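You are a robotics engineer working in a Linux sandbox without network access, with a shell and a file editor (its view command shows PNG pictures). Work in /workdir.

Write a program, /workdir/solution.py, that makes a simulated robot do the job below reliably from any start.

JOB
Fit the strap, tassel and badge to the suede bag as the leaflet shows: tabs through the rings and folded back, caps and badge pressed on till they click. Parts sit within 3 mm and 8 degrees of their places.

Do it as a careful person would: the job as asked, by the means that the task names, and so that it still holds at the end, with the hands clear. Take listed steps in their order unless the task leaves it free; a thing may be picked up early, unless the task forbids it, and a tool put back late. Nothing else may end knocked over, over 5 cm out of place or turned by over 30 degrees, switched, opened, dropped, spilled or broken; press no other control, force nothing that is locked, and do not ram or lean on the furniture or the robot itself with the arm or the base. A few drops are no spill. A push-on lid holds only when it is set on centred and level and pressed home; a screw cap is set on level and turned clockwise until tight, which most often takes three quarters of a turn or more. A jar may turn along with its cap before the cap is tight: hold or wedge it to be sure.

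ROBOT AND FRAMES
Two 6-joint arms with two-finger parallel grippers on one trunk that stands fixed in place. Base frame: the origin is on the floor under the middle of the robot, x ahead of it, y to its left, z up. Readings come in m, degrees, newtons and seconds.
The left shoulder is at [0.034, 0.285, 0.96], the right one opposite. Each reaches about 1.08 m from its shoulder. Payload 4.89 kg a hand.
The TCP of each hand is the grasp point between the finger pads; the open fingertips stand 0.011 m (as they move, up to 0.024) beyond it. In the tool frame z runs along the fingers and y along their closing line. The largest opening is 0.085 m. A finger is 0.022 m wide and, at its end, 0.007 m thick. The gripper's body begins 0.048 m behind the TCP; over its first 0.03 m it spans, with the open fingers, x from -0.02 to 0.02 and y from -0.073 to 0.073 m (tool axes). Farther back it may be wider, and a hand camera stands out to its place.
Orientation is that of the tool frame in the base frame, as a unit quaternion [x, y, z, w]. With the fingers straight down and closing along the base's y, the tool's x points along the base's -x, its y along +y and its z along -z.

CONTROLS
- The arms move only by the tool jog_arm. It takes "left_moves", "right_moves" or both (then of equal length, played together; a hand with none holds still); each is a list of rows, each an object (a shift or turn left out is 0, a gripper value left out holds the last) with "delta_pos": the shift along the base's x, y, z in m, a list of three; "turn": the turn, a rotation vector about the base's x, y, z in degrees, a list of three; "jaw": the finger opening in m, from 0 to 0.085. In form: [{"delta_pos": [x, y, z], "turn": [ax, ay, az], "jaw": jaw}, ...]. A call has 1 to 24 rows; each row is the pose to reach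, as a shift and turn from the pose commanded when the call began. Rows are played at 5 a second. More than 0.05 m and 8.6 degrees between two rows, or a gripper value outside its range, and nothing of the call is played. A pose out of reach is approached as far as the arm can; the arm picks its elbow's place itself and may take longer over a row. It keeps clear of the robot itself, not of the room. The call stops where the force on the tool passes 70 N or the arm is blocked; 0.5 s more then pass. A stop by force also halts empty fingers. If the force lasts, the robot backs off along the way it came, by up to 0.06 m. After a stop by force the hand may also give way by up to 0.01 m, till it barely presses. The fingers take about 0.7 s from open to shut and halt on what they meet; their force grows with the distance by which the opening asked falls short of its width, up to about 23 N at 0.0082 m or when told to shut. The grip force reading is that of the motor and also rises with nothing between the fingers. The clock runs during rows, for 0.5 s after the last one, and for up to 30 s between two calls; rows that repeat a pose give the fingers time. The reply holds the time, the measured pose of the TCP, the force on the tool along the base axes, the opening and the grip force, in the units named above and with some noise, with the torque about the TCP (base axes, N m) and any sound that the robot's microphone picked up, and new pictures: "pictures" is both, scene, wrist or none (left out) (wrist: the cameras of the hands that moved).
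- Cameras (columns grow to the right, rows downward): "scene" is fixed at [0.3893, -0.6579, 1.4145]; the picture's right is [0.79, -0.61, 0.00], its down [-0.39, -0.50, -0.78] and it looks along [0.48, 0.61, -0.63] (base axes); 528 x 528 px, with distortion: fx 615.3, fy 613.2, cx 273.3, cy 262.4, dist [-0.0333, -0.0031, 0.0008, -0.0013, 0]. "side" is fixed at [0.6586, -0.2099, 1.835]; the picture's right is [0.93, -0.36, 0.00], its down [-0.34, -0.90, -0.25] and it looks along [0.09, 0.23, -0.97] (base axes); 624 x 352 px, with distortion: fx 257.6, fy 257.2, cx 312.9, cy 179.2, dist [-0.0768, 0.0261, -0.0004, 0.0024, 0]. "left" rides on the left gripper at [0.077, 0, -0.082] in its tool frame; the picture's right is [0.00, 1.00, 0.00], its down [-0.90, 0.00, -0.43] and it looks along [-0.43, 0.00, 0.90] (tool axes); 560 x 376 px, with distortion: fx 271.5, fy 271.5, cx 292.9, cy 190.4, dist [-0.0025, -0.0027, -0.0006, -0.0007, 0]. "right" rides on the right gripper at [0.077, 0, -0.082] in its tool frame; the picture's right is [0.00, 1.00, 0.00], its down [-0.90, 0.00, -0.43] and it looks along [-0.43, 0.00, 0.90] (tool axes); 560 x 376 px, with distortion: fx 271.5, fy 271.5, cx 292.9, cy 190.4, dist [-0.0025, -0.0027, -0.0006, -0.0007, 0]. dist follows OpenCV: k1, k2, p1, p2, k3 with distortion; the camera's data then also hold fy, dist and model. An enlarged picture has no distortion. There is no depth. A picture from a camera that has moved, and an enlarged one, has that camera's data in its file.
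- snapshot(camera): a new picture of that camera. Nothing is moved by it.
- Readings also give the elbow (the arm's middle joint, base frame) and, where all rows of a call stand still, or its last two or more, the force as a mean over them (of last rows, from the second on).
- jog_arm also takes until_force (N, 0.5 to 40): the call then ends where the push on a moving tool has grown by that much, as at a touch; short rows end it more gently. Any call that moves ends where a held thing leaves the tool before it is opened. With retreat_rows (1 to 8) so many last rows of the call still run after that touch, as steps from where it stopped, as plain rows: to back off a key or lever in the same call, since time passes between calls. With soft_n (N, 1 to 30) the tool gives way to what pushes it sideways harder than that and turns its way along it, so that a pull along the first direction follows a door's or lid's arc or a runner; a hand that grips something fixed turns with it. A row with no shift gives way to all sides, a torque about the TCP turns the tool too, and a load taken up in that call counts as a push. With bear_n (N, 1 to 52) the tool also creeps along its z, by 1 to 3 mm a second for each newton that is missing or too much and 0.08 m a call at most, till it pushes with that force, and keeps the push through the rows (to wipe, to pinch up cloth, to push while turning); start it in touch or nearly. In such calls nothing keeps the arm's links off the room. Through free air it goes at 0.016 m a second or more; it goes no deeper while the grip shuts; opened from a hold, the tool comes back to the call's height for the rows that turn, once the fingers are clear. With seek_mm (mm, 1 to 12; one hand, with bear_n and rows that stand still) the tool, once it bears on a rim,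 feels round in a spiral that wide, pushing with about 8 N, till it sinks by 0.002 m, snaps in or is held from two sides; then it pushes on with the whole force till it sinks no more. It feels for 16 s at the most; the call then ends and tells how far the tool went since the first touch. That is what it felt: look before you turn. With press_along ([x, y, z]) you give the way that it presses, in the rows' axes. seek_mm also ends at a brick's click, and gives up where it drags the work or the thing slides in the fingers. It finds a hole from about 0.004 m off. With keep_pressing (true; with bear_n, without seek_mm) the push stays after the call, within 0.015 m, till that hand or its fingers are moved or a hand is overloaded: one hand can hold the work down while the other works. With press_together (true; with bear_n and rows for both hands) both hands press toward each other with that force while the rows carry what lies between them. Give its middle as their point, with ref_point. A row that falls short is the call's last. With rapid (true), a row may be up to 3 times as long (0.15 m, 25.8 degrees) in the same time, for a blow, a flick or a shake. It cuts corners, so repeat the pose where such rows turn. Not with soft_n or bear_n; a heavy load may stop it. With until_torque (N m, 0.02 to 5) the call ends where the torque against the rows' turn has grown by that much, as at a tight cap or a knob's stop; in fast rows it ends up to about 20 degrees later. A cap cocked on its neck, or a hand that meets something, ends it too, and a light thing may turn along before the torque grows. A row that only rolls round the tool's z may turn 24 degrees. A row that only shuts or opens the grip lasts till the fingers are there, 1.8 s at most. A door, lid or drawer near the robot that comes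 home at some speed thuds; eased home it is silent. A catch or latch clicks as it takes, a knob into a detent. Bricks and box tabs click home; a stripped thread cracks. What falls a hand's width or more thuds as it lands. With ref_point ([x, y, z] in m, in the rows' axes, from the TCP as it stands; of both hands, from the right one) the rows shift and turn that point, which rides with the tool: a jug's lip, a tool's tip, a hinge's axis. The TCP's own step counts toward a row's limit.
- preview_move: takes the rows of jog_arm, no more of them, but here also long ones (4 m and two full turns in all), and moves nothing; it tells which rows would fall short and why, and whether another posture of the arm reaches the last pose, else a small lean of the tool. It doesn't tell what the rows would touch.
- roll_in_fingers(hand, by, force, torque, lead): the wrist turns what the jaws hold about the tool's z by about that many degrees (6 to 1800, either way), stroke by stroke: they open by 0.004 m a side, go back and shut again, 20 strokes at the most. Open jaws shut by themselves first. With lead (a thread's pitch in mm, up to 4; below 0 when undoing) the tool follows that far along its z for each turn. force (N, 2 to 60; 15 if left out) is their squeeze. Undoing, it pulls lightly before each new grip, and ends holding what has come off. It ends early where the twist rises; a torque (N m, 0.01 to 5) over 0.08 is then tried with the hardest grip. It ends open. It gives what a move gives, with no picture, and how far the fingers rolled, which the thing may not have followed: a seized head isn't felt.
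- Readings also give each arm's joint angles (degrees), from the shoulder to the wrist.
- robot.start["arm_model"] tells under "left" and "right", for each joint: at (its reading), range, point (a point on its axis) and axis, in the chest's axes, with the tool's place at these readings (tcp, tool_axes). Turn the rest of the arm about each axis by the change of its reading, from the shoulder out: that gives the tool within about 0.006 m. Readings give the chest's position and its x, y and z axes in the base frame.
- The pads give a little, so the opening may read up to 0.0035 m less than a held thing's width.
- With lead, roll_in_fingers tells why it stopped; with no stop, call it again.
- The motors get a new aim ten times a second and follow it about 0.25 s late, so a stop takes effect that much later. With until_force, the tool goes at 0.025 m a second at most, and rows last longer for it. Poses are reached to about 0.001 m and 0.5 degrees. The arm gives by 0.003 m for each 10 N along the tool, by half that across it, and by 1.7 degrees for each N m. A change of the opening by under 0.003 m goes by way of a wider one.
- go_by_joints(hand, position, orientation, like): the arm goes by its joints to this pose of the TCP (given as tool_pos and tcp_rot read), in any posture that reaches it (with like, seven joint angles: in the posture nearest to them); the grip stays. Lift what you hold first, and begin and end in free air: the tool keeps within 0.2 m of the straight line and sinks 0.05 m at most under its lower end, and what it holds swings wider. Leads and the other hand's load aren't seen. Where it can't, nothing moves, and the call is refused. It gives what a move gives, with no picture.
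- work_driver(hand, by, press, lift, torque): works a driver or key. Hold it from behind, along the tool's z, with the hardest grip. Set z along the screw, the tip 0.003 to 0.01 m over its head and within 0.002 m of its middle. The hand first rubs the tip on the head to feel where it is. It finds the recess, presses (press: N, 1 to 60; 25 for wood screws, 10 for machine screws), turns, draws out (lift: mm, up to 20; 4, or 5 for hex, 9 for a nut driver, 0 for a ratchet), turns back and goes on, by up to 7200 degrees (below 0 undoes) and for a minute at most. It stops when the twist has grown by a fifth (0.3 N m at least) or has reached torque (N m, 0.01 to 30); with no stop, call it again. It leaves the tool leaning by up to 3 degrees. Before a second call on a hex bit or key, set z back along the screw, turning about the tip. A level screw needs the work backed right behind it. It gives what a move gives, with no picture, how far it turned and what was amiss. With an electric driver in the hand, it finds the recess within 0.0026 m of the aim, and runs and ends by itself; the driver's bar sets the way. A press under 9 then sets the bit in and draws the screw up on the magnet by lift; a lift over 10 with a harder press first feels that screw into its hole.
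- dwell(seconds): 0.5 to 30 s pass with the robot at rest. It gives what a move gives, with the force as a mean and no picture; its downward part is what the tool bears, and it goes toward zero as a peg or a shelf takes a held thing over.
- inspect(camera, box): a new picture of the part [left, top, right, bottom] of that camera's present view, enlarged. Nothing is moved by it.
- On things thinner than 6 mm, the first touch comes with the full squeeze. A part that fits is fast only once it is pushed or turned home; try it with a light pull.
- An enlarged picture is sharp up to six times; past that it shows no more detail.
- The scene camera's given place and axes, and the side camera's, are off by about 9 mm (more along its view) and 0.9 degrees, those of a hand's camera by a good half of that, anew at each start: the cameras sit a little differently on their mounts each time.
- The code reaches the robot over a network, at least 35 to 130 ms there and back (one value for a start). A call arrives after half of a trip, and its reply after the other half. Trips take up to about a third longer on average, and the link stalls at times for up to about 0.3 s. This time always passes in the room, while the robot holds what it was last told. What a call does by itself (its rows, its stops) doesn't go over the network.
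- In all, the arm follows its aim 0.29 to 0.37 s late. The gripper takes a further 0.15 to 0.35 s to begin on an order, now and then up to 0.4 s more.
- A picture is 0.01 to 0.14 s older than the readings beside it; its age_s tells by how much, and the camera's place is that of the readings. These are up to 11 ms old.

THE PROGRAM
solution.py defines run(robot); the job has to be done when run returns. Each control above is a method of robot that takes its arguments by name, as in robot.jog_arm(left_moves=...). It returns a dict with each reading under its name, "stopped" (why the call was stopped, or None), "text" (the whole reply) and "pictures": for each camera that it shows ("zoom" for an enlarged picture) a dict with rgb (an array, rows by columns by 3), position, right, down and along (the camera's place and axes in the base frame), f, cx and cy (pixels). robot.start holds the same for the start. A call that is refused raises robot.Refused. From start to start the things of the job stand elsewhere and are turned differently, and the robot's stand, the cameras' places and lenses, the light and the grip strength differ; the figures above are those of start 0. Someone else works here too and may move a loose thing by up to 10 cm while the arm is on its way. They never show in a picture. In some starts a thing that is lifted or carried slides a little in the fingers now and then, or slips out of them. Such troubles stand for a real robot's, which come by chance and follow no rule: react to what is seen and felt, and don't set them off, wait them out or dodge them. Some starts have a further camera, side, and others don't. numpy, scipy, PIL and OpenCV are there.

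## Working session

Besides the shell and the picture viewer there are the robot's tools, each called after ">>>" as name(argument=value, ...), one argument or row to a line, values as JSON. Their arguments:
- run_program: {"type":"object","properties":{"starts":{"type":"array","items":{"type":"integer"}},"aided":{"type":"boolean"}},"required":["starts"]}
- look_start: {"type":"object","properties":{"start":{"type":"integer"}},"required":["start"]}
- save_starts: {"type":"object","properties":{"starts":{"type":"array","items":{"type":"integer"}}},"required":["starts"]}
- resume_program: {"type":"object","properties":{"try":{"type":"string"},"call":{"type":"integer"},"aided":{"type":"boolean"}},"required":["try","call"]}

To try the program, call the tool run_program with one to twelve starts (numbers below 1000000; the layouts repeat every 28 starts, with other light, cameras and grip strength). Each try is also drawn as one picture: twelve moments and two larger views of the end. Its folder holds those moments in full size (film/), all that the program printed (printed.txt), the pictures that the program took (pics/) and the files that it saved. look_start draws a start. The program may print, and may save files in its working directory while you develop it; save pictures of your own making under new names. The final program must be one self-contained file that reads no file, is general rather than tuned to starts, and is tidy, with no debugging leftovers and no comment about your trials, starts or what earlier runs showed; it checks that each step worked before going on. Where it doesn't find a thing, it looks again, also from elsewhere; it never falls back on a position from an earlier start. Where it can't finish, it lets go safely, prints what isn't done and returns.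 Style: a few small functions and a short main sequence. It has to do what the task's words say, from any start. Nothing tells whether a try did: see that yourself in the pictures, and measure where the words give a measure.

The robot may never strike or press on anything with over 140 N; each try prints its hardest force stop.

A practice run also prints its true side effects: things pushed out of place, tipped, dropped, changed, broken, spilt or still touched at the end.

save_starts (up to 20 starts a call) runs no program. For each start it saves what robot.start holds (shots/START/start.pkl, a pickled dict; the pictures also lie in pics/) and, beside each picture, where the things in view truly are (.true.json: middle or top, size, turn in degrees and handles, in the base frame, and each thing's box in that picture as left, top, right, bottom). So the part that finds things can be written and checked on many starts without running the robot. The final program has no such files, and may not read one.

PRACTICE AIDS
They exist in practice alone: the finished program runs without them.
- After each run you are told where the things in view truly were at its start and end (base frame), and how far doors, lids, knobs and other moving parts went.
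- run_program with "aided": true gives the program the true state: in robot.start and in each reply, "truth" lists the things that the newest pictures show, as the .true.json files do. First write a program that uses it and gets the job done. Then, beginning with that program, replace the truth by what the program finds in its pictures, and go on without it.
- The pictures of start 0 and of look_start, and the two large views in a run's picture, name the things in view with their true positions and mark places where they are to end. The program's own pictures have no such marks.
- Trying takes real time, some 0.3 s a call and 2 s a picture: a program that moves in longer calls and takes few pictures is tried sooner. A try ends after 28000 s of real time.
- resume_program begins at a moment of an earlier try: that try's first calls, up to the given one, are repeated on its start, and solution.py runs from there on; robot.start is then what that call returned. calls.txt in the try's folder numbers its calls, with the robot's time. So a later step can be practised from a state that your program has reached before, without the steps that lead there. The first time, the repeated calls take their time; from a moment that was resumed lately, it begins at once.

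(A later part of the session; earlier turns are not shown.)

```bash
cd /workdir && cat src/d_vision.py src/e_bench.py
```

```text
# ---------------------------------------------------------------- pictures

EDGE_BINS = 12
# Middle and spread of each colour, in log(red / blue) and log(green / mean of red and blue).
COLOURS = {"table": (-0.27, 0.03, 0.11, 0.06), "suede": (0.85, 0.08, 0.2, 0.06), "wood": (0.63, 0.12, 0.2, 0.06),
           "leather": (0.44, -0.05, 0.3, 0.06), "brass": (1.16, 0.39, 0.4, 0.13), "red": (1.1, -0.36, 0.4, 0.13),
           "chrome": (0.03, 0.08, 0.17, 0.17)}


def fill_hull(image, pixels, value):
    cv2.fillConvexPoly(image, cv2.convexHull(pixels.clip(-2e4, 2e4).round().astype(np.int32)), value)
    return image


def edge_points(logs):
    """The edges of a picture, to a fraction of a pixel: their places, their normals' angles, their weights."""
    smooth = cv2.GaussianBlur(logs, (0, 0), 0.8)
    dx, dy = (cv2.Scharr(smooth, cv2.CV_32F, i, 1 - i, scale=1 / 32) for i in (1, 0))
    xx, yy, xy = (dx * dx).mean(2), (dy * dy).mean(2), (dx * dy).mean(2)
    strength = np.sqrt(np.hypot(xx - yy, 2 * xy))
    grain, halo = max(0.008, 3.5 * np.percentile(strength, 40)), 0.2 * cv2.dilate(strength, np.ones((9, 9)))
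    rows, columns = np.nonzero(strength > np.maximum(grain, halo))
    angles = np.arctan2(2 * xy[rows, columns], (xx - yy)[rows, columns]) / 2
    normals = np.column_stack([np.cos(angles), np.sin(angles)])
    places = np.column_stack([columns, rows])
    foot, before, peak, after, other_foot = (ndimage.map_coordinates(strength, (places + k * normals).T[::-1], order=1)
                                             for k in (-2.5, -1, 0, 1, 2.5))
    rise = peak - np.minimum(foot, other_foot)
    crest = (peak > before) & (peak >= after) & (np.minimum(before, after) > 0) & (rise > np.maximum(grain, 0.45 * peak))
    offset = (after - before)[crest] / (2 * (2 * peak - before - after)[crest])
    return places[crest] + offset[:, None] * normals[crest], angles[crest], 1 / (1 + (0.015 / rise[crest]) ** 2)


class View:
    """A picture from a hand's camera, with its edges and colours."""

    def __init__(self, hand, picture):
        self.hand = hand
        self.tool = hand.offset @ camera_pose(picture) @ inverse(MOUNT)
        self.focal, self.centre = picture["f"], np.array([picture["cx"], picture["cy"]]) - 0.5
        red, green, blue = cv2.split(cv2.blur(np.log(np.asarray(picture["rgb"], np.float32) + 6), (3, 3)))
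        self.tints = np.dstack([red - blue, green - (red + blue) / 2])
        self.size = red.shape[::-1]
        self.clear = self.clear_of_fingers(hand.width)
        self.maps = {}
        places, angles, weights = edge_points(np.log(np.asarray(picture["rgb"], np.float32) + 25))
        keep = self.sample(self.clear, places)
        self.weights = np.append(weights[keep], 0)
        self.index_edges(places[keep], angles[keep])

    @property
    def pose(self):
        return self.tool @ self.hand.mount

    def pixels(self, points):
        """Where points in the camera's frame are in the picture."""
        return self.centre + self.focal * points[..., :2] / np.maximum(points[..., 2:], 0.01)

    def project(self, points):
        return self.pixels(carry(inverse(self.pose), points))

    def cells(self, pixels):
        return tuple(np.clip(pixels[..., i] + 0.5, 0, self.size[i] - 1).astype(int) for i in (1, 0))

    def sample(self, image, pixels):
        return image[self.cells(pixels)]

    def clear_of_fingers(self, width):
        clear = np.zeros(self.size[::-1], np.uint8)
        clear[2:-2, 2:-2] = 1
        for finger in finger_sections(width, margin=0.0005):
            sections = self.pixels(carry(inverse(self.hand.mount), finger))
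            for pair in zip(sections, sections[1:]):
                fill_hull(clear, np.vstack(pair), 0)
        return clear > 0

    def index_edges(self, places, angles):
        """Notes for each pixel and direction the nearest edge, and for each edge its plane through the eye."""
        normals = np.column_stack([np.cos(angles), np.sin(angles)])
        planes = unit(np.column_stack([normals, -np.sum(normals * (places - self.centre), 1) / self.focal]))
        self.places = np.vstack([places, [1e4, 1e4]]).astype(np.float32)
        self.planes = np.vstack([planes, [0, 0, 0]]).astype(np.float32)
        self.nearest = np.full((EDGE_BINS, *self.clear.shape), -1, np.int32)
        for k in range(EDGE_BINS):
            chosen = np.flatnonzero(np.abs(np.sin(angles - k * np.pi / EDGE_BINS)) < 0.29)
            if len(chosen):
                numbers = np.full(self.clear.shape, -1, np.int32)
                numbers[self.cells(places[chosen])] = chosen
                labels = cv2.distanceTransformWithLabels(np.uint8(numbers < 0), cv2.DIST_L2, 5,
                                                         labelType=cv2.DIST_LABEL_PIXEL)[1]
                self.nearest[k] = numbers[numbers >= 0][labels - 1]

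    def colour(self, name):
        """How well each pixel has a colour, from 0 to 1."""
        if name not in self.maps:
            misfit = np.sum(((self.tints - self.hand.cast - COLOURS[name][:2]) / COLOURS[name][2:]) ** 2, -1)
            self.maps[name] = self.clear / (1 + (misfit / 1.5) ** 2)
        return self.maps[name]

    def match(self, shape, poses):
        """For a shape at each pose: its outline in the camera's frame, which samples of it are in sight,
        and for each the nearest edge's plane, weight and distance."""
        local = (inverse(self.pose) @ poses).astype(np.float32)
        axes, origin = local[:, :3, :3].transpose(0, 2, 1), local[:, None, :3, 3]
        rim, shown = shape.rim(-(origin @ local[:, :3, :3])[:, 0])
        rim, along = rim @ axes + origin, shape.along @ axes
        course = along[..., :2] * rim[..., 2:] - rim[..., :2] * along[..., 2:]
        bins = np.rint(np.arctan2(course[..., 0], -course[..., 1]) * EDGE_BINS / np.pi).astype(int) % EDGE_BINS
        pixels = self.pixels(rim)
        rows, columns = self.cells(pixels)
        edges = self.nearest[bins, rows, columns]
        apart = np.maximum(np.linalg.norm(self.places[edges] - pixels, axis=-1) - 1, 0) * np.abs(rim[..., 2]) / self.focal
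        planes = self.planes[edges]
        miss = np.maximum(apart, np.abs(np.sum(planes * rim, -1)))
        return rim, shown & self.clear[rows, columns], planes, self.weights[edges], miss


# ---------------------------------------------------------------- fitting shapes to pictures

def colour_likeness(shape, views, poses):
    """How well the colours at each pose are the shape's, from 0 to 1."""
    shares = []
    for colour, probes in shape.probes:
        points, normals = carry(poses, probes[:, :3]), probes[:, 3:6] @ poses[:, :3, :3].transpose(0, 2, 1)
        fitting, probed = 0.35, 0.5
        for view in views:
            pixels = view.project(points)
            in_sight = view.sample(view.clear, pixels) & (np.sum(normals * unit(view.pose[:3, 3] - points), -1) >= probes[:, 6])
            fitting = fitting + np.sum(in_sight * (1 - np.abs(view.sample(view.colour(colour), pixels) - probes[:, 7])), 1)
            probed = probed + in_sight.sum(1)
        shares.append(fitting / probed)
    return np.exp(np.mean(np.log(shares), 0))


def likeness(shape, views, poses, tolerance):
    """How well the pictures show a shape at each pose, from 0 to 1."""
    poses = np.reshape(poses, (-1, 4, 4))
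    if len(poses) > 200:
        return np.concatenate([likeness(shape, views, batch, tolerance) for batch in batches(poses, 200)])
    found, sought = 0.0, 0.0
    for view in views:
        _, shown, _, weights, miss = view.match(shape, poses)
        found = found + np.sum(shown * weights / (1 + (miss / tolerance) ** 2), 1)
        sought = sought + shown.sum(1) + 12 * shown.any(1)
    return found / np.maximum(sought, 1) * colour_likeness(shape, views, poses)


def settle(shape, views, poses, freedom, tolerances, axes=np.eye(4)):
    """Draws each pose to the nearest edges. freedom is how far it may well shift (m) and turn (degrees)
    along and about the given axes."""
    poses = np.array(poses, float).reshape(-1, 4, 4)
    basis = np.kron(np.eye(2), axes[:3, :3]) * [*freedom[:3], *np.radians(freedom[3:])]
    gone = np.zeros((len(poses), 6, 1))
    for tolerance in tolerances:
        stiffness, pull = np.tile(np.eye(6), (len(poses), 1, 1)), -gone
        for view in views:
            rim, shown, planes, weights, miss = view.match(shape, poses)
            normals, levers = planes @ view.pose[:3, :3].T, carry(view.pose, rim) - poses[:, None, :3, 3]
            slopes = np.concatenate([normals, np.cross(levers, normals)], -1) @ basis
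            weighted = slopes.transpose(0, 2, 1) * (shown * weights * (tolerance / (tolerance ** 2 + miss ** 2)) ** 2)[:, None]
            stiffness = stiffness + weighted @ slopes
            pull = pull - weighted @ np.sum(planes * rim, -1, keepdims=True)
        step = np.linalg.solve(stiffness, pull)
        gone += step
        twist = step[..., 0] @ basis.T
        poses[:, :3, :3] = Rotation.from_rotvec(twist[:, 3:]).as_matrix() @ poses[:, :3, :3]
        poses[:, :3, 3] += twist[:, :3]
    return poses


def search(shape, views, seeds, freedom, reach, tolerance, axes=np.eye(4)):
    """The likeness and pose of the best fit, from seeds that are off by up to reach."""
    poses = np.reshape(seeds, (-1, 4, 4))
    for keep, tolerances in zip((60, 20, 8), np.split(np.geomspace(reach, tolerance, 12), 3)):
        scores = likeness(shape, views, poses, tolerances[0])
        poses = settle(shape, views, poses[np.argsort(-scores)[:keep]], freedom, tolerances, axes)
    scores = likeness(shape, views, poses, tolerance)
    return scores.max(), poses[scores.argmax()]


def batches(items, size):
    return [items[first:first + size] for first in range(0, len(items), size)]


def scattered(poses, spread, step, heights=0.0):
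    """Copies of poses, shifted over a square."""
    span = np.arange(-spread, spread + step / 2, step)
    return every(shift(*grid(span, span, heights).T), poses)


# ---------------------------------------------------------------- the bench

CELL = 0.002
CELLS = np.stack(np.meshgrid(np.arange(0.4, 1.2, CELL), np.arange(-0.9, 0.9, CELL), TABLE, indexing="ij"), -1)[:, :, 0]
BOARD_CORNERS = grid([-0.1, 0.1], [-0.12, 0.12], 0)


def plan_pixels(points):
    """The columns and rows of points on a plan of the work area."""
    return (points[..., 1::-1] - CELLS[0, 0, 1::-1]) / CELL


def on_plan(plan, points):
    column, row = np.moveaxis(plan_pixels(points) + 0.5, -1, 0).astype(int)
    return plan[row.clip(0, plan.shape[0] - 1), column.clip(0, plan.shape[1] - 1)]


def pile(heights, points):
    """Raises a plan of heights to the top of a convex thing."""
    covered = fill_hull(np.zeros(heights.shape, np.uint8), plan_pixels(points), 1) > 0
    heights[covered] = np.maximum(heights[covered], points[:, 2].max())


def standing(top):
    """The corners of a thing's top, with those under them on the table."""
    return np.vstack([top, top * (1, 1, 0) + TABLE * UP])


def widened(plan, margin):
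    return cv2.dilate(plan, cv2.getStructuringElement(cv2.MORPH_ELLIPSE, (2 * round(margin / CELL) + 1,) * 2))


def depth_within(region):
    return cv2.distanceTransform(np.uint8(region), cv2.DIST_L2, 5) * CELL


def clearance(heights, poses, hull):
    """How far a thing at each pose is above a plan of heights."""
    poses = np.reshape(poses, (-1, 4, 4))
    lots = (carry(batch, hull) for batch in batches(poses, 500))
    return np.concatenate([[], *(np.min(points[..., 2] - on_plan(heights, points), 1) for points in lots)])


def colour_plan(views, colour, cells, hidden_by=()):
    """The most that any picture shows of a colour at each cell; -1 where none shows the cell."""
    plans = []
    for view in views:
        image = np.where(view.clear, view.colour(colour), -1).astype(np.float32)
        for points in hidden_by:
            fill_hull(image, view.project(points), -1)
        plans.append(view.sample(image, view.project(cells)))
    return np.max(plans, 0)


def best_stretch(votes):
    sums = np.cumsum(votes)
    end = np.argmax(sums - np.minimum.accumulate(sums))
    return slice(end - np.argmin(sums[end::-1]), end + 1)


class Bench:
    """The robot, and what it knows of the table and of the work on it."""

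    def __init__(self, robot):
        self.body = Body(robot)
        self.bag = self.board = self.tall = None
        self.table = self.clutter = np.zeros(CELLS.shape[:2], bool)
        self.folds = dict.fromkeys(TABS, 0.0)
        self.filled = []
        self.lead, self.duds = None, []    # where the part being fetched was last, and where none could be had

    def map_table(self, views):
        """Notes how far the table reaches and what else lies on it. What is broad, like the leaflet, is taken to be tall."""
        blue = colour_plan(views, "table", CELLS, [standing(carry(self.board, 1.04 * BOARD_CORNERS)), *self.bag_hulls()])
        votes = (blue >= 0) * (blue - 0.45)
        front = best_stretch(votes[:, np.abs(CELLS[0, :, 1]) < 0.55].sum(1)).start
        self.table = np.zeros_like(self.table)
        self.table[front:, best_stretch(votes[front:front + 150].sum(0))] = True
        other = (depth_within(self.table) > 0.006) & (blue >= 0) & (blue < 0.5)
        self.clutter = ndimage.binary_opening(other, np.ones((2, 2)))
        broad = np.float32(widened(np.uint8(depth_within(self.clutter) > 0.04), 0.07) * self.clutter)
        if broad.any():
            fill_hull(broad, plan_pixels(CELLS[broad > 0]), 1)
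        self.tall = TABLE + (2 * depth_within(broad)).clip(0, 0.3)

    def bag_hulls(self):
        return [standing(carry(self.bag, 1.04 * BAG_CORNERS)), *map(self.tab_hull, TABS)]

    def tab_hull(self, tab):
        return carry(self.bag @ tab.blade(self.folds[tab]), grid([-0.013, 0.013], [-0.006, 0.0014], [0, tab.length]))

    def ground(self):
        """A plan of the heights of what a part may lie on."""
        heights = np.full(CELLS.shape[:2], TABLE, np.float32)
        for corners in (BOARD_CORNERS, *(grid(*np.transpose(rail)) for rail in RAILS)):
            pile(heights, carry(self.board, corners))
        pile(heights, carry(self.bag, BAG_CORNERS))
        return heights

    def obstacles(self, margin, but=None):
        """A plan of the heights of what the hands must not strike."""
        heights = np.maximum(self.ground(), self.tall)
        for tab in TABS:
            pile(heights, self.tab_hull(tab))
            for stud in tab.studs:
                pile(heights, carry(self.bag @ stud, [STUD_TOP * UP]))
        for seat in self.filled:
            if seat is not but:
                pile(heights, carry(self.bag @ seat.pose, seat.part.hull * (1, 1, 1 if seat.tab is None else 0.3)))
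        return widened(heights, margin)

    def room(self):
        """A plan of how far bare table reaches round each cell."""
        return depth_within(self.table & ~self.clutter & (self.obstacles(0) < TABLE + 0.001))


# ---------------------------------------------------------------- getting about

def way_over(bench, hand, goal, headroom):
    """Rows to a pose in free air that pass over everything, no higher than they need be."""
    rows = np.array([hand.pose, *hand.route(goal, step=0.035)])
    hull = hand_hull(hand.width, 0.045)
    if hand.load:
        hull = np.vstack([hull, carry(inverse(hand.load.grip), hand.load.part.hull)])
    level = rows[:, 2, 3] + (headroom - clearance(bench.obstacles(0.03), rows, hull)).clip(0)
    rows = at_height(rows, np.minimum(np.maximum.accumulate(level), np.maximum.accumulate(level[::-1])[::-1]))
    rows[:, :3, 3] += (0.005 - hand.spare_reach(rows)).clip(0)[:, None] * 1.2 * unit((hand.base - rows[:, :3, 3]) * (1, 1, 0))
    return hand.route(*rows[gap(rows, hand.pose) > 1e-4], goal)


def travel(bench, hand, goal, jaw=None, headroom=0.018):
    park(bench, [other for other in bench.body.hands if other is not hand])
    expect_arrival(hand, bench.body.play({hand: way_over(bench, hand, goal, headroom)}, jaw), goal)


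def expect_arrival(hand, reply, goal):
    if hand.load and hand.width < hand.load.width - 0.004:
        raise Setback(f"the {hand.load.part.name} slipped out of the fingers")
    if reply["stopped"] or gap(hand.pose, goal) > 0.012:
        raise Setback(f"the {hand.side} hand did not get through: {reply['stopped']}")


def park(bench, hands):
    """Takes hands up and aside, where their cameras overlook the table."""
    routes = {hand: hand.route(at_height(hand.pose, max(hand.pose[2, 3], 0.92)), hand.rest)
              for hand in hands if gap(hand.pose, hand.rest) > 0.01 or angle(hand.pose, hand.rest) > 3}
    if routes:
        bench.body.play(routes, WIDEST)


def viewpoint(bench, hand, point, distance, roll=None, lean=0):
    """A pose from which the hand's camera sees a point, as near to a roll of the wrist and a lean as may be."""
    leans, rolls, backs = grid(np.arange(0, 51, 5), np.arange(-160, 161, 20), distance + np.array([0, 0.04, 0.1, 0.2])).T
    along = pointing(bearing(point - hand.base), leans)[:, :3, 2]
    poses = hand.rolled(point - backs[:, None] * along, along, rolls)
    cost = np.abs(leans - lean) + 0.5 * np.abs(rolls - (hand.roll(hand.pose) if roll is None else roll)) + 400 * backs
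    free = hand.reaches(poses, 0.012) & (clearance(bench.obstacles(0.02), poses, hand_hull(hand.width, WIDEST)) > 0.015)
    return poses[np.argmin(cost + 1e4 * ~free)]
```

```bash
cd /workdir && cat src/f_finding.py
```

```text
# ---------------------------------------------------------------- finding the bag

FLAT, LOOSE, FREE = (0.01, 0.01, 0.00003, 0, 0, 10), (0.01, 0.01, 0.003, 6, 6, 10), (0.02, 0.02, 0.02, 3, 3, 5)
LEAST_LIKENESS, SURE_LIKENESS = 0.3, 0.44


def find_flat(shape, views, colour, z):
    """The likeness and pose of a large thing that lies level with its top at height z."""
    cells = CELLS[::8, ::8] + (z - TABLE) * UP
    plan = cv2.GaussianBlur(colour_plan(views, colour, cells).clip(0), (0, 0), 3)
    peaks = plan == ndimage.maximum_filter(plan, 7)
    middles = cells[peaks][np.argsort(-plan[peaks])[:3]]
    seeds = scattered(every(shift(*middles.T), turn(z=np.arange(0, 360, 12))), 0.06, 0.015)
    seeds = seeds[np.argsort(-colour_likeness(shape, views, seeds))[:200]]
    score, pose = max((search(shape, [view], seeds, (0.02, 0.02, 0.005, 0.5, 0.5, 10), 0.012, 0.001) for view in views),
                      key=lambda fit: fit[0] * likeness(shape, views, fit[1], 0.01)[0])
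    return score, shift(*pose[:2, 3], z) @ turn(z=heading(pose))


def balance_colours(view):
    """Takes the camera's colour cast from the table."""
    view.hand.cast = np.median(view.tints[(view.colour("table") > 0.15) & (view.tints[..., 0] < 0)], 0) - COLOURS["table"][:2]
    view.maps.clear()


def survey(bench):
    """Overlooks the table with both hands, and finds the bag and the board."""
    park(bench, bench.body.hands)
    views = [hand.look() for hand in bench.body.hands]
    for view in views:
        balance_colours(view)
    for hand in (*bench.body.hands, None):
        bag_score, bag = find_flat(BAG, views, "suede", BAG_TOP)
        board_score, board = find_flat(BOARD, views, "wood", BOARD_TOP)
        if min(bag_score, board_score) > LEAST_LIKENESS:
            bench.bag, bench.board = bag, board
            bench.map_table(views)
            return
        if hand:
            hand.move(shift(0.05, -0.25 * hand.sign) @ hand.rest)
            views.append(hand.look())
            park(bench, [hand])
    raise Setback("the bag or the board is not to be seen")


def calibrate(bench, hand):
    """Learns how the camera sits on the hand, from views of the bag with the wrist rolled three ways."""
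    views, fits = [], []
    for roll, lean in ((-120, 0), (0, 20), (120, 0)):
        travel(bench, hand, viewpoint(bench, hand, carry(bench.bag, (0, 0.02, 0)), 0.14, roll, lean), WIDEST)
        views.append(hand.look())
        fits.append(search(BAG, views[-1:], scattered(bench.bag, 0.016, 0.008, [-0.008, 0, 0.008]), FREE, 0.006, 0.0004))
    edges = [view.match(BAG, pose[None]) for view, (_, pose) in zip(views, fits)]
    points = [carry(inverse(pose) @ view.pose, rim[0]) for view, (_, pose), (rim, *_) in zip(views, fits, edges)]

    def poses(values):
        return MOUNT @ shift(*values[:3] / 100) @ turn(*values[3:6]), bench.bag @ shift(*values[6:8] / 10) @ turn(z=10 * values[8])

    def misses(values):
        mount, bag = poses(values)
        return np.concatenate([values, *(
            (np.sum(planes * carry(inverse(view.tool @ mount) @ bag, rim), -1) * weights / 0.001)[shown & (miss < 0.0006)]
            for view, rim, (_, shown, planes, weights, miss) in zip(views, points, edges))])

    before = hand.mount
    hand.mount, bag = poses(least_squares(misses, np.zeros(9)).x)
    if min(likeness(BAG, [view], bag, 0.0005)[0] / max(score, 0.4) for view, (score, _) in zip(views, fits)) < 0.75:
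        hand.mount = before
        raise Setback("the views of the bag do not agree")
    bench.bag = bag


def track_bag(bench, view):
    """Brings the bag's pose and the folds of its tabs up to date."""
    score, pose = search(BAG, [view], scattered(bench.bag, 0.006, 0.006), (0.01, 0.01, 0, 0, 0, 3), 0.004, 0.0004)
    if score < 0.8 * LEAST_LIKENESS:
        raise Setback("the bag is not where it was")
    bench.bag = pose


def measure_fold(bench, view, tab, most=90):
    folds = np.arange(-28, most + 1, 1.0)
    bench.folds[tab] = folds[np.argmax(likeness(tab.shape, [view], bench.bag @ tab.blade(folds), 0.0005))]
    return bench.folds[tab]


# ---------------------------------------------------------------- finding parts

def size_of(part):
    return 2 * np.linalg.norm(part.hull, axis=1).max()


def lying_poses(part, points, rests):
    """For each point of the ground, the poses in which a part may lie over it."""
    yaws = turn(z=np.arange(0, 360, 45 if part is CAP else 18))
    return every(shift(*np.transpose(points)), yaws, rests, inverse(part.heart))


def passing_through(plan):
    """How much of what a plan shows runs on to both sides of each cell, as a strap does but at its ends."""
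    offsets = CELL * np.mgrid[-22:23, -22:23]
    radius = np.hypot(*offsets) + 1e-9
    band = 1.0 * (np.abs(radius - 0.037) < 0.007)
    total, *lopsided = (cv2.filter2D(plan, -1, kernel) for kernel in (band, *(band * offsets / radius)))
    return total - np.hypot(*lopsided)


def spots(bench, view, part):
    """Points of the ground where a picture may show a loose part, the likeliest first."""
    cells = np.dstack([CELLS[..., :2], bench.ground()])
    on_bag = cells[..., 2] > RAIL_TOP + 0.01
    plans = [colour_plan([view], part.colour, cells + 0.007 * UP, hulls) for hulls in ([], bench.bag_hulls())]
    plan = cv2.GaussianBlur(np.where(on_bag, *plans).clip(0), (0, 0), 1.7)
    plan -= cv2.morphologyEx(plan, cv2.MORPH_OPEN, np.ones((17, 17)))
    plan *= bench.table & (bench.tall < TABLE + 0.01) & (CELLS[..., 0] < 1.1)
    if part is CAP:
        plan *= widened(colour_plan([view], "red", cells + 0.007 * UP), 0.008) < 0.5
    if part is RING:
        fill_hull(plan, plan_pixels(carry(bench.bag, grid([-0.165, 0.165], [-0.12, 0.09], 0))), 0)
    for seat in bench.filled:
        fill_hull(plan, plan_pixels(carry(bench.bag @ seat.pose, 1.4 * seat.part.hull)), 0)
    ridge = (plan > 0.12) & (plan > 0.9 * widened(plan, 0.006))
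    if part is RING:
        plan /= 1 + (passing_through(plan * (plan > 0.08) * ~on_bag) / 8).clip(0, 4)
    points = thinned(cells[ridge][np.argsort(-plan[ridge])], 0.007)[:240]
    if not len(points):
        return points
    scores = likeness(part.shape, [view], lying_poses(part, points, part.rests), 0.002).reshape(len(points), -1).max(1)
    return points[np.argsort(-scores * np.sqrt(on_plan(plan, points)) / (1 + on_plan(on_bag, points)))]


def thinned(points, spacing):
    chosen = []
    while len(points):
        chosen.append(points[0])
        points = beyond(points, points[0], spacing)
    return np.reshape(chosen, (-1, 3))


def beyond(points, middle, radius):
    return points[np.linalg.norm((points - middle)[:, :2], axis=1) > radius]


def sharpness(view, point):
    """How closely the edges of a picture can be expected to fit."""
    return max(0.0002, np.linalg.norm(view.pose[:3, 3] - point) / view.focal)


def refit(part, views, poses, freedom, spread=0.003):
    """The likeness and pose of a part that lies about as given."""
    seeds = scattered(poses, spread, 0.0015)
    return search(part.shape, views, seeds, freedom, 0.0015, sharpness(views[-1], seeds[0, :3, 3]))


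def evidence(part, views, fit):
    """A fit counts for more, the more of the part's outline it accounts for."""
    score, pose = fit
    return score * np.sqrt(sum(view.match(part.shape, pose[None])[1].sum() for view in views))


def fit_lying(part, views, points):
    """The likeness and pose of a part that lies in any way over one of some points of the ground."""
    fits = []
    for rest in part.rests:
        rough = search(part.shape, views, lying_poses(part, points, rest), FLAT, 0.003, 0.001)[1]
        reverse = shift(*rough[:3, 3]) @ turn(z=180) @ shift(*-rough[:3, 3]) @ rough
        fits += [refit(part, views, pose, FLAT) for pose in (rough, reverse)]
    score, pose = max(fits, key=lambda fit: evidence(part, views, fit))
    askew = refit(part, views, every(pose, turn(*grid([-10, 0, 10], [-14, 0, 14], 0).T)), LOOSE, 0.0015)
    return askew if part is not CAP and askew[0] > 1.15 * score else (score, pose)


def sightings(bench, hand, part, wanted):
    """The poses of so many loose parts of a kind as the hand's camera shows from where it is."""
    points, fits = spots(bench, hand.look(), part), []
    for dud in bench.duds:
        points = beyond(points, dud, 0.012)
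    for rank in range(6):
        if not len(points) or sum(score > SURE_LIKENESS * 0.85 ** rank for score, _ in fits) >= wanted:
            break
        near = points[np.linalg.norm(points - points[0], axis=1) < 0.45 * size_of(part)]
        score, pose = fit_lying(part, [hand.look(points[0], 0.03 + 1.5 * size_of(part))], near)
        points = beyond(points, points[0], 0.005 + 0.25 * size_of(part))
        if score > 0.8 * LEAST_LIKENESS and all(gap(pose, other) > 0.3 * size_of(part) for _, other in fits):
            points = beyond(points, (pose @ part.heart)[:3, 3], 0.01 + 0.25 * size_of(part))
            fits.append((score * 0.85 ** rank, pose))
    return [pose for _, pose in sorted(fits, key=lambda fit: -fit[0])[:wanted]]


def lookouts(bench, part):
    """The hands and poses from which to look for a part, the most promising first."""
    if bench.lead:
        hand, point = bench.lead
        yield hand, viewpoint(bench, hand, point, 0.1)
    for hand in bench.body.hands[::1 if part is RING else -1]:
        yield hand, hand.rest
        for x, y, lean in ((0.74, 0.1, 5), (0.74, 0.56, 5), (0.88, 0.3, 10)):
            yield hand, shift(x, y * hand.sign, 1.08) @ pointing(0, lean)


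def close_views(bench, hand, part, pose):
    """Yields a growing list of close views of a part, each from another side."""
    views, roll = [], hand.roll(hand.pose)
    while True:
        travel(bench, hand, viewpoint(bench, hand, pose[:3, 3], 0.07 + 0.4 * size_of(part), roll), 0.06)
        views.append(hand.look(pose[:3, 3], 0.035 + size_of(part)))
        yield views
        roll = hand.roll(hand.pose) - np.copysign(90, hand.roll(hand.pose))


def examine(bench, hand, part, pose):
    """The pose of a part as close views show it, or None; one is enough if it plainly lies face up."""
    heart = (pose @ part.heart)[:3, 3]
    points = heart + grid([-0.005, 0, 0.005], [-0.005, 0, 0.005], 0)
    points[:, 2] = on_plan(bench.ground(), points)
    for views in close_views(bench, hand, part, pose):
        score, pose = fit_lying(part, views, points)
        if score < 0.8 * LEAST_LIKENESS:
            bench.duds.append(heart)
            return None
        if len(views) > 1 or (tilt(pose) < 1 and score > SURE_LIKENESS):
            bench.lead = hand, heart
            return pose


def locate(bench, part):
    """A hand that sees a loose part of a kind, and how that part lies. Of the two rings, one that lies face up goes first."""
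    for hand, lookout in lookouts(bench, part):
        travel(bench, hand, lookout, WIDEST)
        poses = sightings(bench, hand, part, 2 if part is RING and not bench.filled else 1)
        for rough in sorted(poses, key=lambda pose: tilt(pose) // 60):
            pose = examine(bench, hand, part, rough)
            if pose is not None:
                return hand, pose
    bench.duds.clear()
    raise Setback(f"no loose {part.name} is to be seen")
```

```bash
cd /workdir && cat src/g_handling.py src/h_layout.py
```

```text
# ---------------------------------------------------------------- taking and putting down

# A part in the fingers: the tool's pose in the part's frame, and the opening.
Load = namedtuple("Load", "part grip width")
LEANS = np.array([-60, -52, -44, -36, -28, -21, -14, -7, 0, 7, 14, 21, 28, 36, 44, 52, 60])
JAW_PLAY, STRAP_LENGTH = 0.016, 0.56


def loads_for(hand, pose, part, hold):
    """The grips of one hold that are within reach and give the pads enough to bear on, with their costs."""
    frame = pose @ hold.frame
    slope = np.degrees(np.arcsin(frame[2, 1].clip(-1, 1)))
    lean, offset, depth = np.tile(grid(LEANS, np.arange(-8, 9, 2) / 1000, np.array([0, 1, 2, 3, 4, 6, 9]) / 1000).T, 2)
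    side = np.repeat([0, 180], len(lean) // 2)
    tips = shift(*frame[:3, 3]) @ turn(z=heading(frame)) @ turn(x=slope) @ pointing(side, lean) @ shift(offset, 0, depth)
    across, _, beyond_tip = carry(inverse(tips) @ frame, hold.contact).T
    cover = np.mean(np.clip(-np.maximum(np.abs(across) - 0.0105, beyond_tip) / 0.001 + 0.5, 0, 1), 0)
    tools = tips @ shift(z=-tip_length(hold.width))
    costs = (0.004 * np.abs(lean) + (lean / 55) ** 2 + 2 * (1 - cover) + 25 * np.abs(offset) + 0.025 * abs(slope) + 5 * hold.width
             + 0.0006 * np.abs(hand.roll(tools) - hand.roll(hand.pose)))
    above_sole = carry(tools, finger_sections(hold.width)[0][0] * (1, 0, 1))[..., 2].min(1) > carry(pose, part.hull)[:, 2].min() - 0.003
    fit = (cover > 0.4) & above_sole & hand.reaches(tools) & hand.reaches(raised(tools, 0.03)) & (abs(slope) < 42)
    return inverse(pose) @ tools[fit], costs[fit]


def crowding(plans, tools, hull):
    """A price for how near the hand comes to obstacles at each pose."""
    prices, near = np.zeros(len(tools)), np.ones(len(tools), bool)
    for heights, price in plans:
        near[near] = clearance(heights, tools[near], hull) < 0.0005
        prices[near] = price
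    return prices


def priced_plans(bench, but):
    """Plans of the obstacles with ever less margin, each with the price of touching it."""
    plans = [(bench.obstacles(margin, but), price) for margin, price in ((0.006, 0.25), (0.004, 0.5), (0.002, 1.5), (0, 3))]
    return [*plans, (-widened(-plans[-1][0], CELL), np.inf)]


def ways_to_hold(bench, hand, part, pose, but=None):
    """The costs and loads of the ways in which a hand can take a part as it lies, the best first."""
    plans, ways = priced_plans(bench, but), []
    for hold in part.holds:
        grips, costs = loads_for(hand, pose, part, hold)
        costs += crowding(plans, pose @ grips, hand_hull(hold.width, hold.width + JAW_PLAY))
        ways += [(cost, Load(part, grip, hold.width)) for cost, grip in zip(costs, grips) if cost < np.inf]
    return sorted(ways, key=lambda way: way[0])


def way_to_seat(bench, hand, seat, pose, ways):
    """The best load with which the hand can also bring the part to its seat, and the part's pose on the bag."""
    places, plans = every(seat.pose, seat.part.twins), priced_plans(bench, seat)[:3]
    best = np.inf, None, None
    for batch in itertools.takewhile(lambda batch: batch[0][0] < best[0], batches(ways, 100)):
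        grips, width = np.array([load.grip for _, load in batch]), max(load.width for _, load in batch)
        tools = bench.bag @ places @ grips[:, None]
        turned = hand.roll(pose @ grips)[:, None] - hand.roll(tools)
        costs = np.array([cost for cost, _ in batch])[:, None] + 0.0006 * np.abs(turned)
        if seat.tab:
            costs += 0.8 * (grips[:, None, 1, 0] > 0)
        fit = (costs < best[0]) & hand.reaches(tools, 0.01) & hand.reaches(raised(tools, 0.08 if seat.tab else 0.02), 0.01)
        prices = crowding(plans, tools[fit], hand_hull(batch[0][1].width, width + 0.01))
        costs[fit] += np.where(prices < plans[-1][1], prices, np.inf)
        costs[~fit] = np.inf
        way, twin = np.unravel_index(costs.argmin(), costs.shape)
        best = min(best, (costs[way, twin], batch[way][1], places[twin]), key=lambda choice: choice[0])
    return best[1:]


def take(bench, hand, pose, load):
    """Closes the fingers on a part, after a last look from just above it."""
    part = load.part
    travel(bench, hand, raised(pose @ load.grip, 0.03), load.width + JAW_PLAY, 0.07 if part is RING else 0.018)
    score, pose = refit(part, [hand.look(pose[:3, 3], 0.035 + size_of(part))], pose, (0.01, 0.01, 0, 0, 0, 1))
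    if score < 0.6 * LEAST_LIKENESS:
        raise Setback(f"the {part.name} is no longer where it was")
    goal = pose @ load.grip
    for height, within in ((0.012, 0.002), (0.003, 0.001), (0, 0.0007)):
        hand.ease(raised(goal, height), within, until_force=4)
    if gap(hand.pose, goal) > 0.0025:
        raise Setback(f"something keeps the fingers from the {part.name}")
    hand.set_jaw(0)
    if not -0.003 < hand.width - load.width < 0.003:
        raise Setback(f"the fingers did not close on the {part.name} as meant")
    ahead, _, deeper = (inverse(goal) @ hand.pose)[:3, 3]
    hand.load = load._replace(grip=load.grip @ shift(ahead, 0, deeper))


def release(hand, play=JAW_PLAY):
    """Opens the fingers and draws them back."""
    hand.set_jaw(min(WIDEST, hand.width + play))
    hand.load = None
    hand.move(raised(hand.pose @ shift(z=-0.022), 0.004), step=0.012)


def check_grip(hand, view):
    """Measures how the part sits in the fingers."""
    part, pose = hand.load.part, view.tool @ inverse(hand.load.grip)
    slid = view.tool @ every(shift(*grid(np.arange(-6, 7, 1.5) / 1000, 0, [-0.003, 0, 0.003]).T), inverse(hand.load.grip))
    firm = search(part.shape, [view], pose, (0.001, 0.0003, 0.00005, 0.1, 0.3, 0.3), 0.001, 0.0002, view.tool)
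    loose = search(part.shape, [view], slid, (0.003, 0.0003, 0.002, 1, 5, 1), 0.002, 0.0002, view.tool)
    score, pose = loose if loose[0] > 1.2 * firm[0] else firm
    if score < 0.5 * LEAST_LIKENESS:
        raise Setback(f"the {part.name} does not sit well in the fingers")
    hand.load = hand.load._replace(grip=inverse(pose) @ view.tool)


def free_spot(bench, hand, part, pose):
    """A point of bare table near a part and well within reach."""
    wish = carry(pose, (0, -0.06, 0)) if part is RING else pose[:3, 3]
    stretch = np.linalg.norm((CELLS - hand.base)[..., :2], axis=-1)
    cost = np.linalg.norm(CELLS - wish, axis=-1) + 2 * (stretch - 0.84).clip(0) - 5 * bench.room().clip(0, 0.055)
    return CELLS.reshape(-1, 3)[cost.argmin()]


def way_to_right(bench, hand, pose, ways):
    """A load and a pose to put the part down in, as nearly face up as the hand can turn it at one go."""
    part, ways = ways[0][1].part, ways[:3000]
    grips = np.array([load.grip for _, load in ways])
    angles = np.arange(-170, 181, 10)
    attitudes = np.concatenate([turn(x=angles), turn(y=angles)])
    ups, hull = attitudes[:, 2, :3].T, hand_hull(ways[0][1].width, ways[0][1].width + JAW_PLAY)
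    sole = np.min(part.hull @ ups, 0)
    drop = (sole - np.vstack([np.min(carry(batch, hull) @ ups, 1) for batch in batches(grips, 200)])).clip(0)
    lean = np.degrees(np.arccos(np.clip(-grips[:, :3, 2] @ ups, -1, 1)))
    costs = (np.array([cost for cost, _ in ways])[:, None] + (lean / 55) ** 2 + 150 * drop + np.where(lean > 62, np.inf, 0)
             + np.interp(tilt(attitudes), [0, 25, 40, 60, 90, 110, 180], [0, 0.2, 0.8, 4, 4, 6, 12]))
    spot, heights = free_spot(bench, hand, part, pose), bench.obstacles(0.008)
    yaws = np.array(sorted(range(-180, 180, 10), key=abs))[:13 if part is RING else None]
    for way, attitude in zip(*np.unravel_index(np.argsort(costs, None)[:min(1500, np.isfinite(costs).sum())], costs.shape)):
        lift = drop[way, attitude] - sole[attitude] + 0.001
        places = raised(shift(*spot), lift) @ turn(z=heading(pose) + yaws) @ attitudes[attitude]
        places = places[hand.reaches(places @ grips[way], 0.015)]
        places = places[clearance(heights, places @ grips[way], hull) > 0.0005]
        if len(places):
            return ways[way][1], places[0]
    raise Setback(f"there is no way to lay the {part.name} down better")


def put_down(bench, hand, place):
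    goal = place @ hand.load.grip
    travel(bench, hand, raised(goal, 0.012))
    for height in (0.003, 0):
        hand.ease(raised(goal, height), 0.001, until_force=3)
    bench.lead = hand, place[:3, 3]
    release(hand)


def pay_out(bench, hand, place):
    """Lifts the strap by a ring till it hangs free of twists and loops. Then lays it down straight
    and with its other ring face up, on the way to a place for the ring in hand."""
    start, goal = place[:3, 3] * (1, 1, 0) + TABLE * UP, place @ hand.load.grip
    wish = start + STRAP_LENGTH * turn(z=15)[:3, 1]
    cost = np.linalg.norm(CELLS - wish, axis=-1) - 5 * depth_within(bench.table).clip(0, 0.06)
    end = CELLS.reshape(-1, 3)[cost.argmin()]
    top = shift(*end - 0.06 * unit(end - start) + (STRAP_LENGTH + 0.07) * UP) @ turn(y=-25)
    yaw = bearing(end - start) - bearing(place[:3, 1]) - 25 + 180 * (tilt(place) > 90)
    top = top @ turn(z=yaw) @ shift(*-goal[:3, 3]) @ goal
    halfway = shift(*(goal - top)[:3, 3] / 2) @ top
    expect_arrival(hand, hand.move(raised(hand.pose, 0.1), at_height(halfway, 1.1), *[top] * 8, step=0.03), top)
    expect_arrival(hand, hand.move(raised(top, -0.05), halfway, goal, step=0.025), goal)


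def turn_up(bench, hand, pose, ways):
    """Brings a part nearer to lying face up."""
    if ways[0][1].part is not RING or tilt(pose) < 135:
        load, place = way_to_right(bench, hand, pose, ways)
        take(bench, hand, pose, load)
    elif bench.filled:
        raise Setback("the strap is twisted")
    else:
        place = at_height(bench.bag @ shift(0.09, 0.2), TABLE) @ RING.rests[1]
        take(bench, hand, pose, ways[0][1])
        pay_out(bench, hand, raised(place, 0.1))
    put_down(bench, hand, place)


def fetch(bench, seat):
    """Finds a part for a seat, lays it face up if need be and picks it up. Returns the hand and the part's pose on the bag."""
    for _ in range(5):
        hand, pose = locate(bench, seat.part)
        ways = ways_to_hold(bench, hand, seat.part, pose)
        if not ways:
            bench.duds.append(pose[:3, 3])
            raise Setback(f"the fingers cannot get at the {seat.part.name}")
        load, place = way_to_seat(bench, hand, seat, pose, ways if tilt(pose) < 45 else [])
        if load:
            take(bench, hand, pose, load)
            return hand, place
        turn_up(bench, hand, pose, ways)
    raise Setback(f"the {seat.part.name} will not lie face up")


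# ---------------------------------------------------------------- laying the bag out

COARSE = CELLS[2::5, 2::5]


def shortfall(bench, bags):
    """By how much the hands fall short of the seats, with the bag at each pose."""
    left, right = bench.body.hands
    needs = [(left, seat.pose @ shift(0, 0.015, 0.1), 0) for seat in RING_SEATS]
    needs += [(right, raised(seat.pose, 0.04), 21) for seat in CAP_SEATS]
    needs += [(right, raised(seat.pose, 0.1), 0) for seat in (TASSEL_SEAT, BADGE_SEAT)]
    spare = [hand.spare_reach(shift(*np.moveaxis((bags @ pose)[..., :3, 3], -1, 0)) @ pointing(30, lean)) for hand, pose, lean in needs]
    return (0.02 - np.min(spare, 0)).clip(0)


def covered(plan, yaw):
    """The sum of a plan under the bag, for the bag at each coarse cell."""
    outline = fill_hull(np.zeros((41, 41), np.float32), carry(turn(z=yaw), BAG_CORNERS)[:, 1::-1] * 100 + 20, 1)
    return cv2.filter2D(cv2.blur(np.float32(plan), (5, 5))[2::5, 2::5], -1, outline, borderType=cv2.BORDER_REPLICATE)


def bag_path(bench, goal_yaw):
    """The cost and the poses of the bag's way to a yaw and into reach that disturbs least."""
    start_yaw = heading(bench.bag)
    yaws = np.pad(np.linspace(start_yaw, goal_yaw, int(abs(goal_yaw - start_yaw) / 7.5) + 2), 4, "edge")
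    board = fill_hull(np.zeros(bench.table.shape, np.float32), plan_pixels(carry(bench.board, BOARD_CORNERS)), 1)
    things = np.float32(bench.clutter + 3 * board + 10 * (bench.tall > TABLE))
    in_the_way = widened(things, 0.008) + 5 * depth_within(~bench.table)
    crowded = 10 * in_the_way + 1.5 * widened(np.float32(bench.clutter), 0.04)
    places = shift(*np.moveaxis(COARSE, -1, 0)) @ shift(z=BAG_TOP - TABLE)
    stretch = (0.03 - np.max([hand.spare_reach(places @ pointing(0)) for hand in bench.body.hands], 0)).clip(0)
    strides = 0.3 * np.sum(np.mgrid[-3:4, -3:4] ** 2, 0)
    apart = gap(places, bench.bag)
    totals = [np.where(apart == apart.min(), 0, 1e9)]
    for yaw in yaws[1:]:
        totals.append(ndimage.grey_erosion(totals[-1], structure=-strides) + covered(in_the_way, yaw) + 1000 * stretch)
    final = totals.pop() + covered(crowded, goal_yaw) + 1e5 * shortfall(bench, places @ turn(z=goal_yaw))
    cells = [np.array(np.unravel_index(final.argmin(), final.shape))]
    for total in reversed(totals):
        row, column = cells[0]
        before = np.pad(total, 3, constant_values=1e9)[row:row + 7, column:column + 7] + strides
        cells.insert(0, cells[0] - 3 + np.unravel_index(before.argmin(), before.shape))
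    middles = ndimage.uniform_filter1d(COARSE[tuple(np.transpose(cells))], 3, 0, mode="nearest")
    return final.min() + 2 * abs(wrapped(goal_yaw)), shift(*(middles - middles[0] + bench.bag[:3, 3]).T) @ turn(z=yaws)


def tab_pinch(bench, path):
    """The hand and its poses for leading the bag by the middle tab along as much of a path as it can."""
    pinch = MIDDLE_TAB.blade(np.clip(bench.folds[MIDDLE_TAB], -25, 25)) @ shift(z=0.015)
    options = []
    for hand, (side, lean, sideways) in itertools.product(bench.body.hands, grid([0, 180], [0, 15, -15, 30, -30], [0, 15, -15])):
        poses = path @ shift(*pinch[:3, 3]) @ turn(x=sideways) @ pointing(side, lean) @ shift(z=-0.017)
        fit = hand.reaches(raised(poses, 0.05)) & (np.abs(np.diff(hand.roll(poses), prepend=hand.roll(poses[0]))) < 50)
        count = np.cumprod(fit).sum()
        options.append((50 * count - abs(lean) - 3 * abs(sideways) + 20 * hand.spare_reach(poses).min(), hand, poses[:count]))
    return max(options, key=lambda option: option[0])[1:]


def lead_bag(bench, path):
    """Takes most of the bag's weight by its middle tab and slides it along a path."""
    hand, poses = tab_pinch(bench, path)
    if len(poses) < 2:
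        raise Setback("the bag is out of reach")
    travel(bench, hand, raised(poses[0], 0.05), 0.036)
    track_bag(bench, hand.look())
    if gap(bench.bag, path[0]) > 0.006:
        raise Setback("the bag has been moved")
    expect_arrival(hand, hand.move(poses[0], until_force=8), poses[0])
    hand.set_jaw(0)
    reply = hand.move(*raised(poses, 0.0085), poses[-1], poses[-1])
    release(hand, 0.03)
    if reply["stopped"]:
        raise Setback(f"the bag did not follow: {reply['stopped']}")


def lay_out_bag(bench):
    """Turns the bag's top toward the strap's side, within reach of both hands."""
    for moves in range(4):
        survey(bench)
        if abs(heading(bench.bag) - 5) < 22 and shortfall(bench, bench.bag) < (0.011 if moves else 0.001):
            return
        goals = [yaw + whole for yaw in (-10, 0, 20) for whole in (-360, 0, 360) if abs(yaw + whole - heading(bench.bag)) < 250]
        lead_bag(bench, min((bag_path(bench, goal) for goal in goals), key=lambda plan: plan[0])[1])
    raise Setback("the bag is still not laid out")
```

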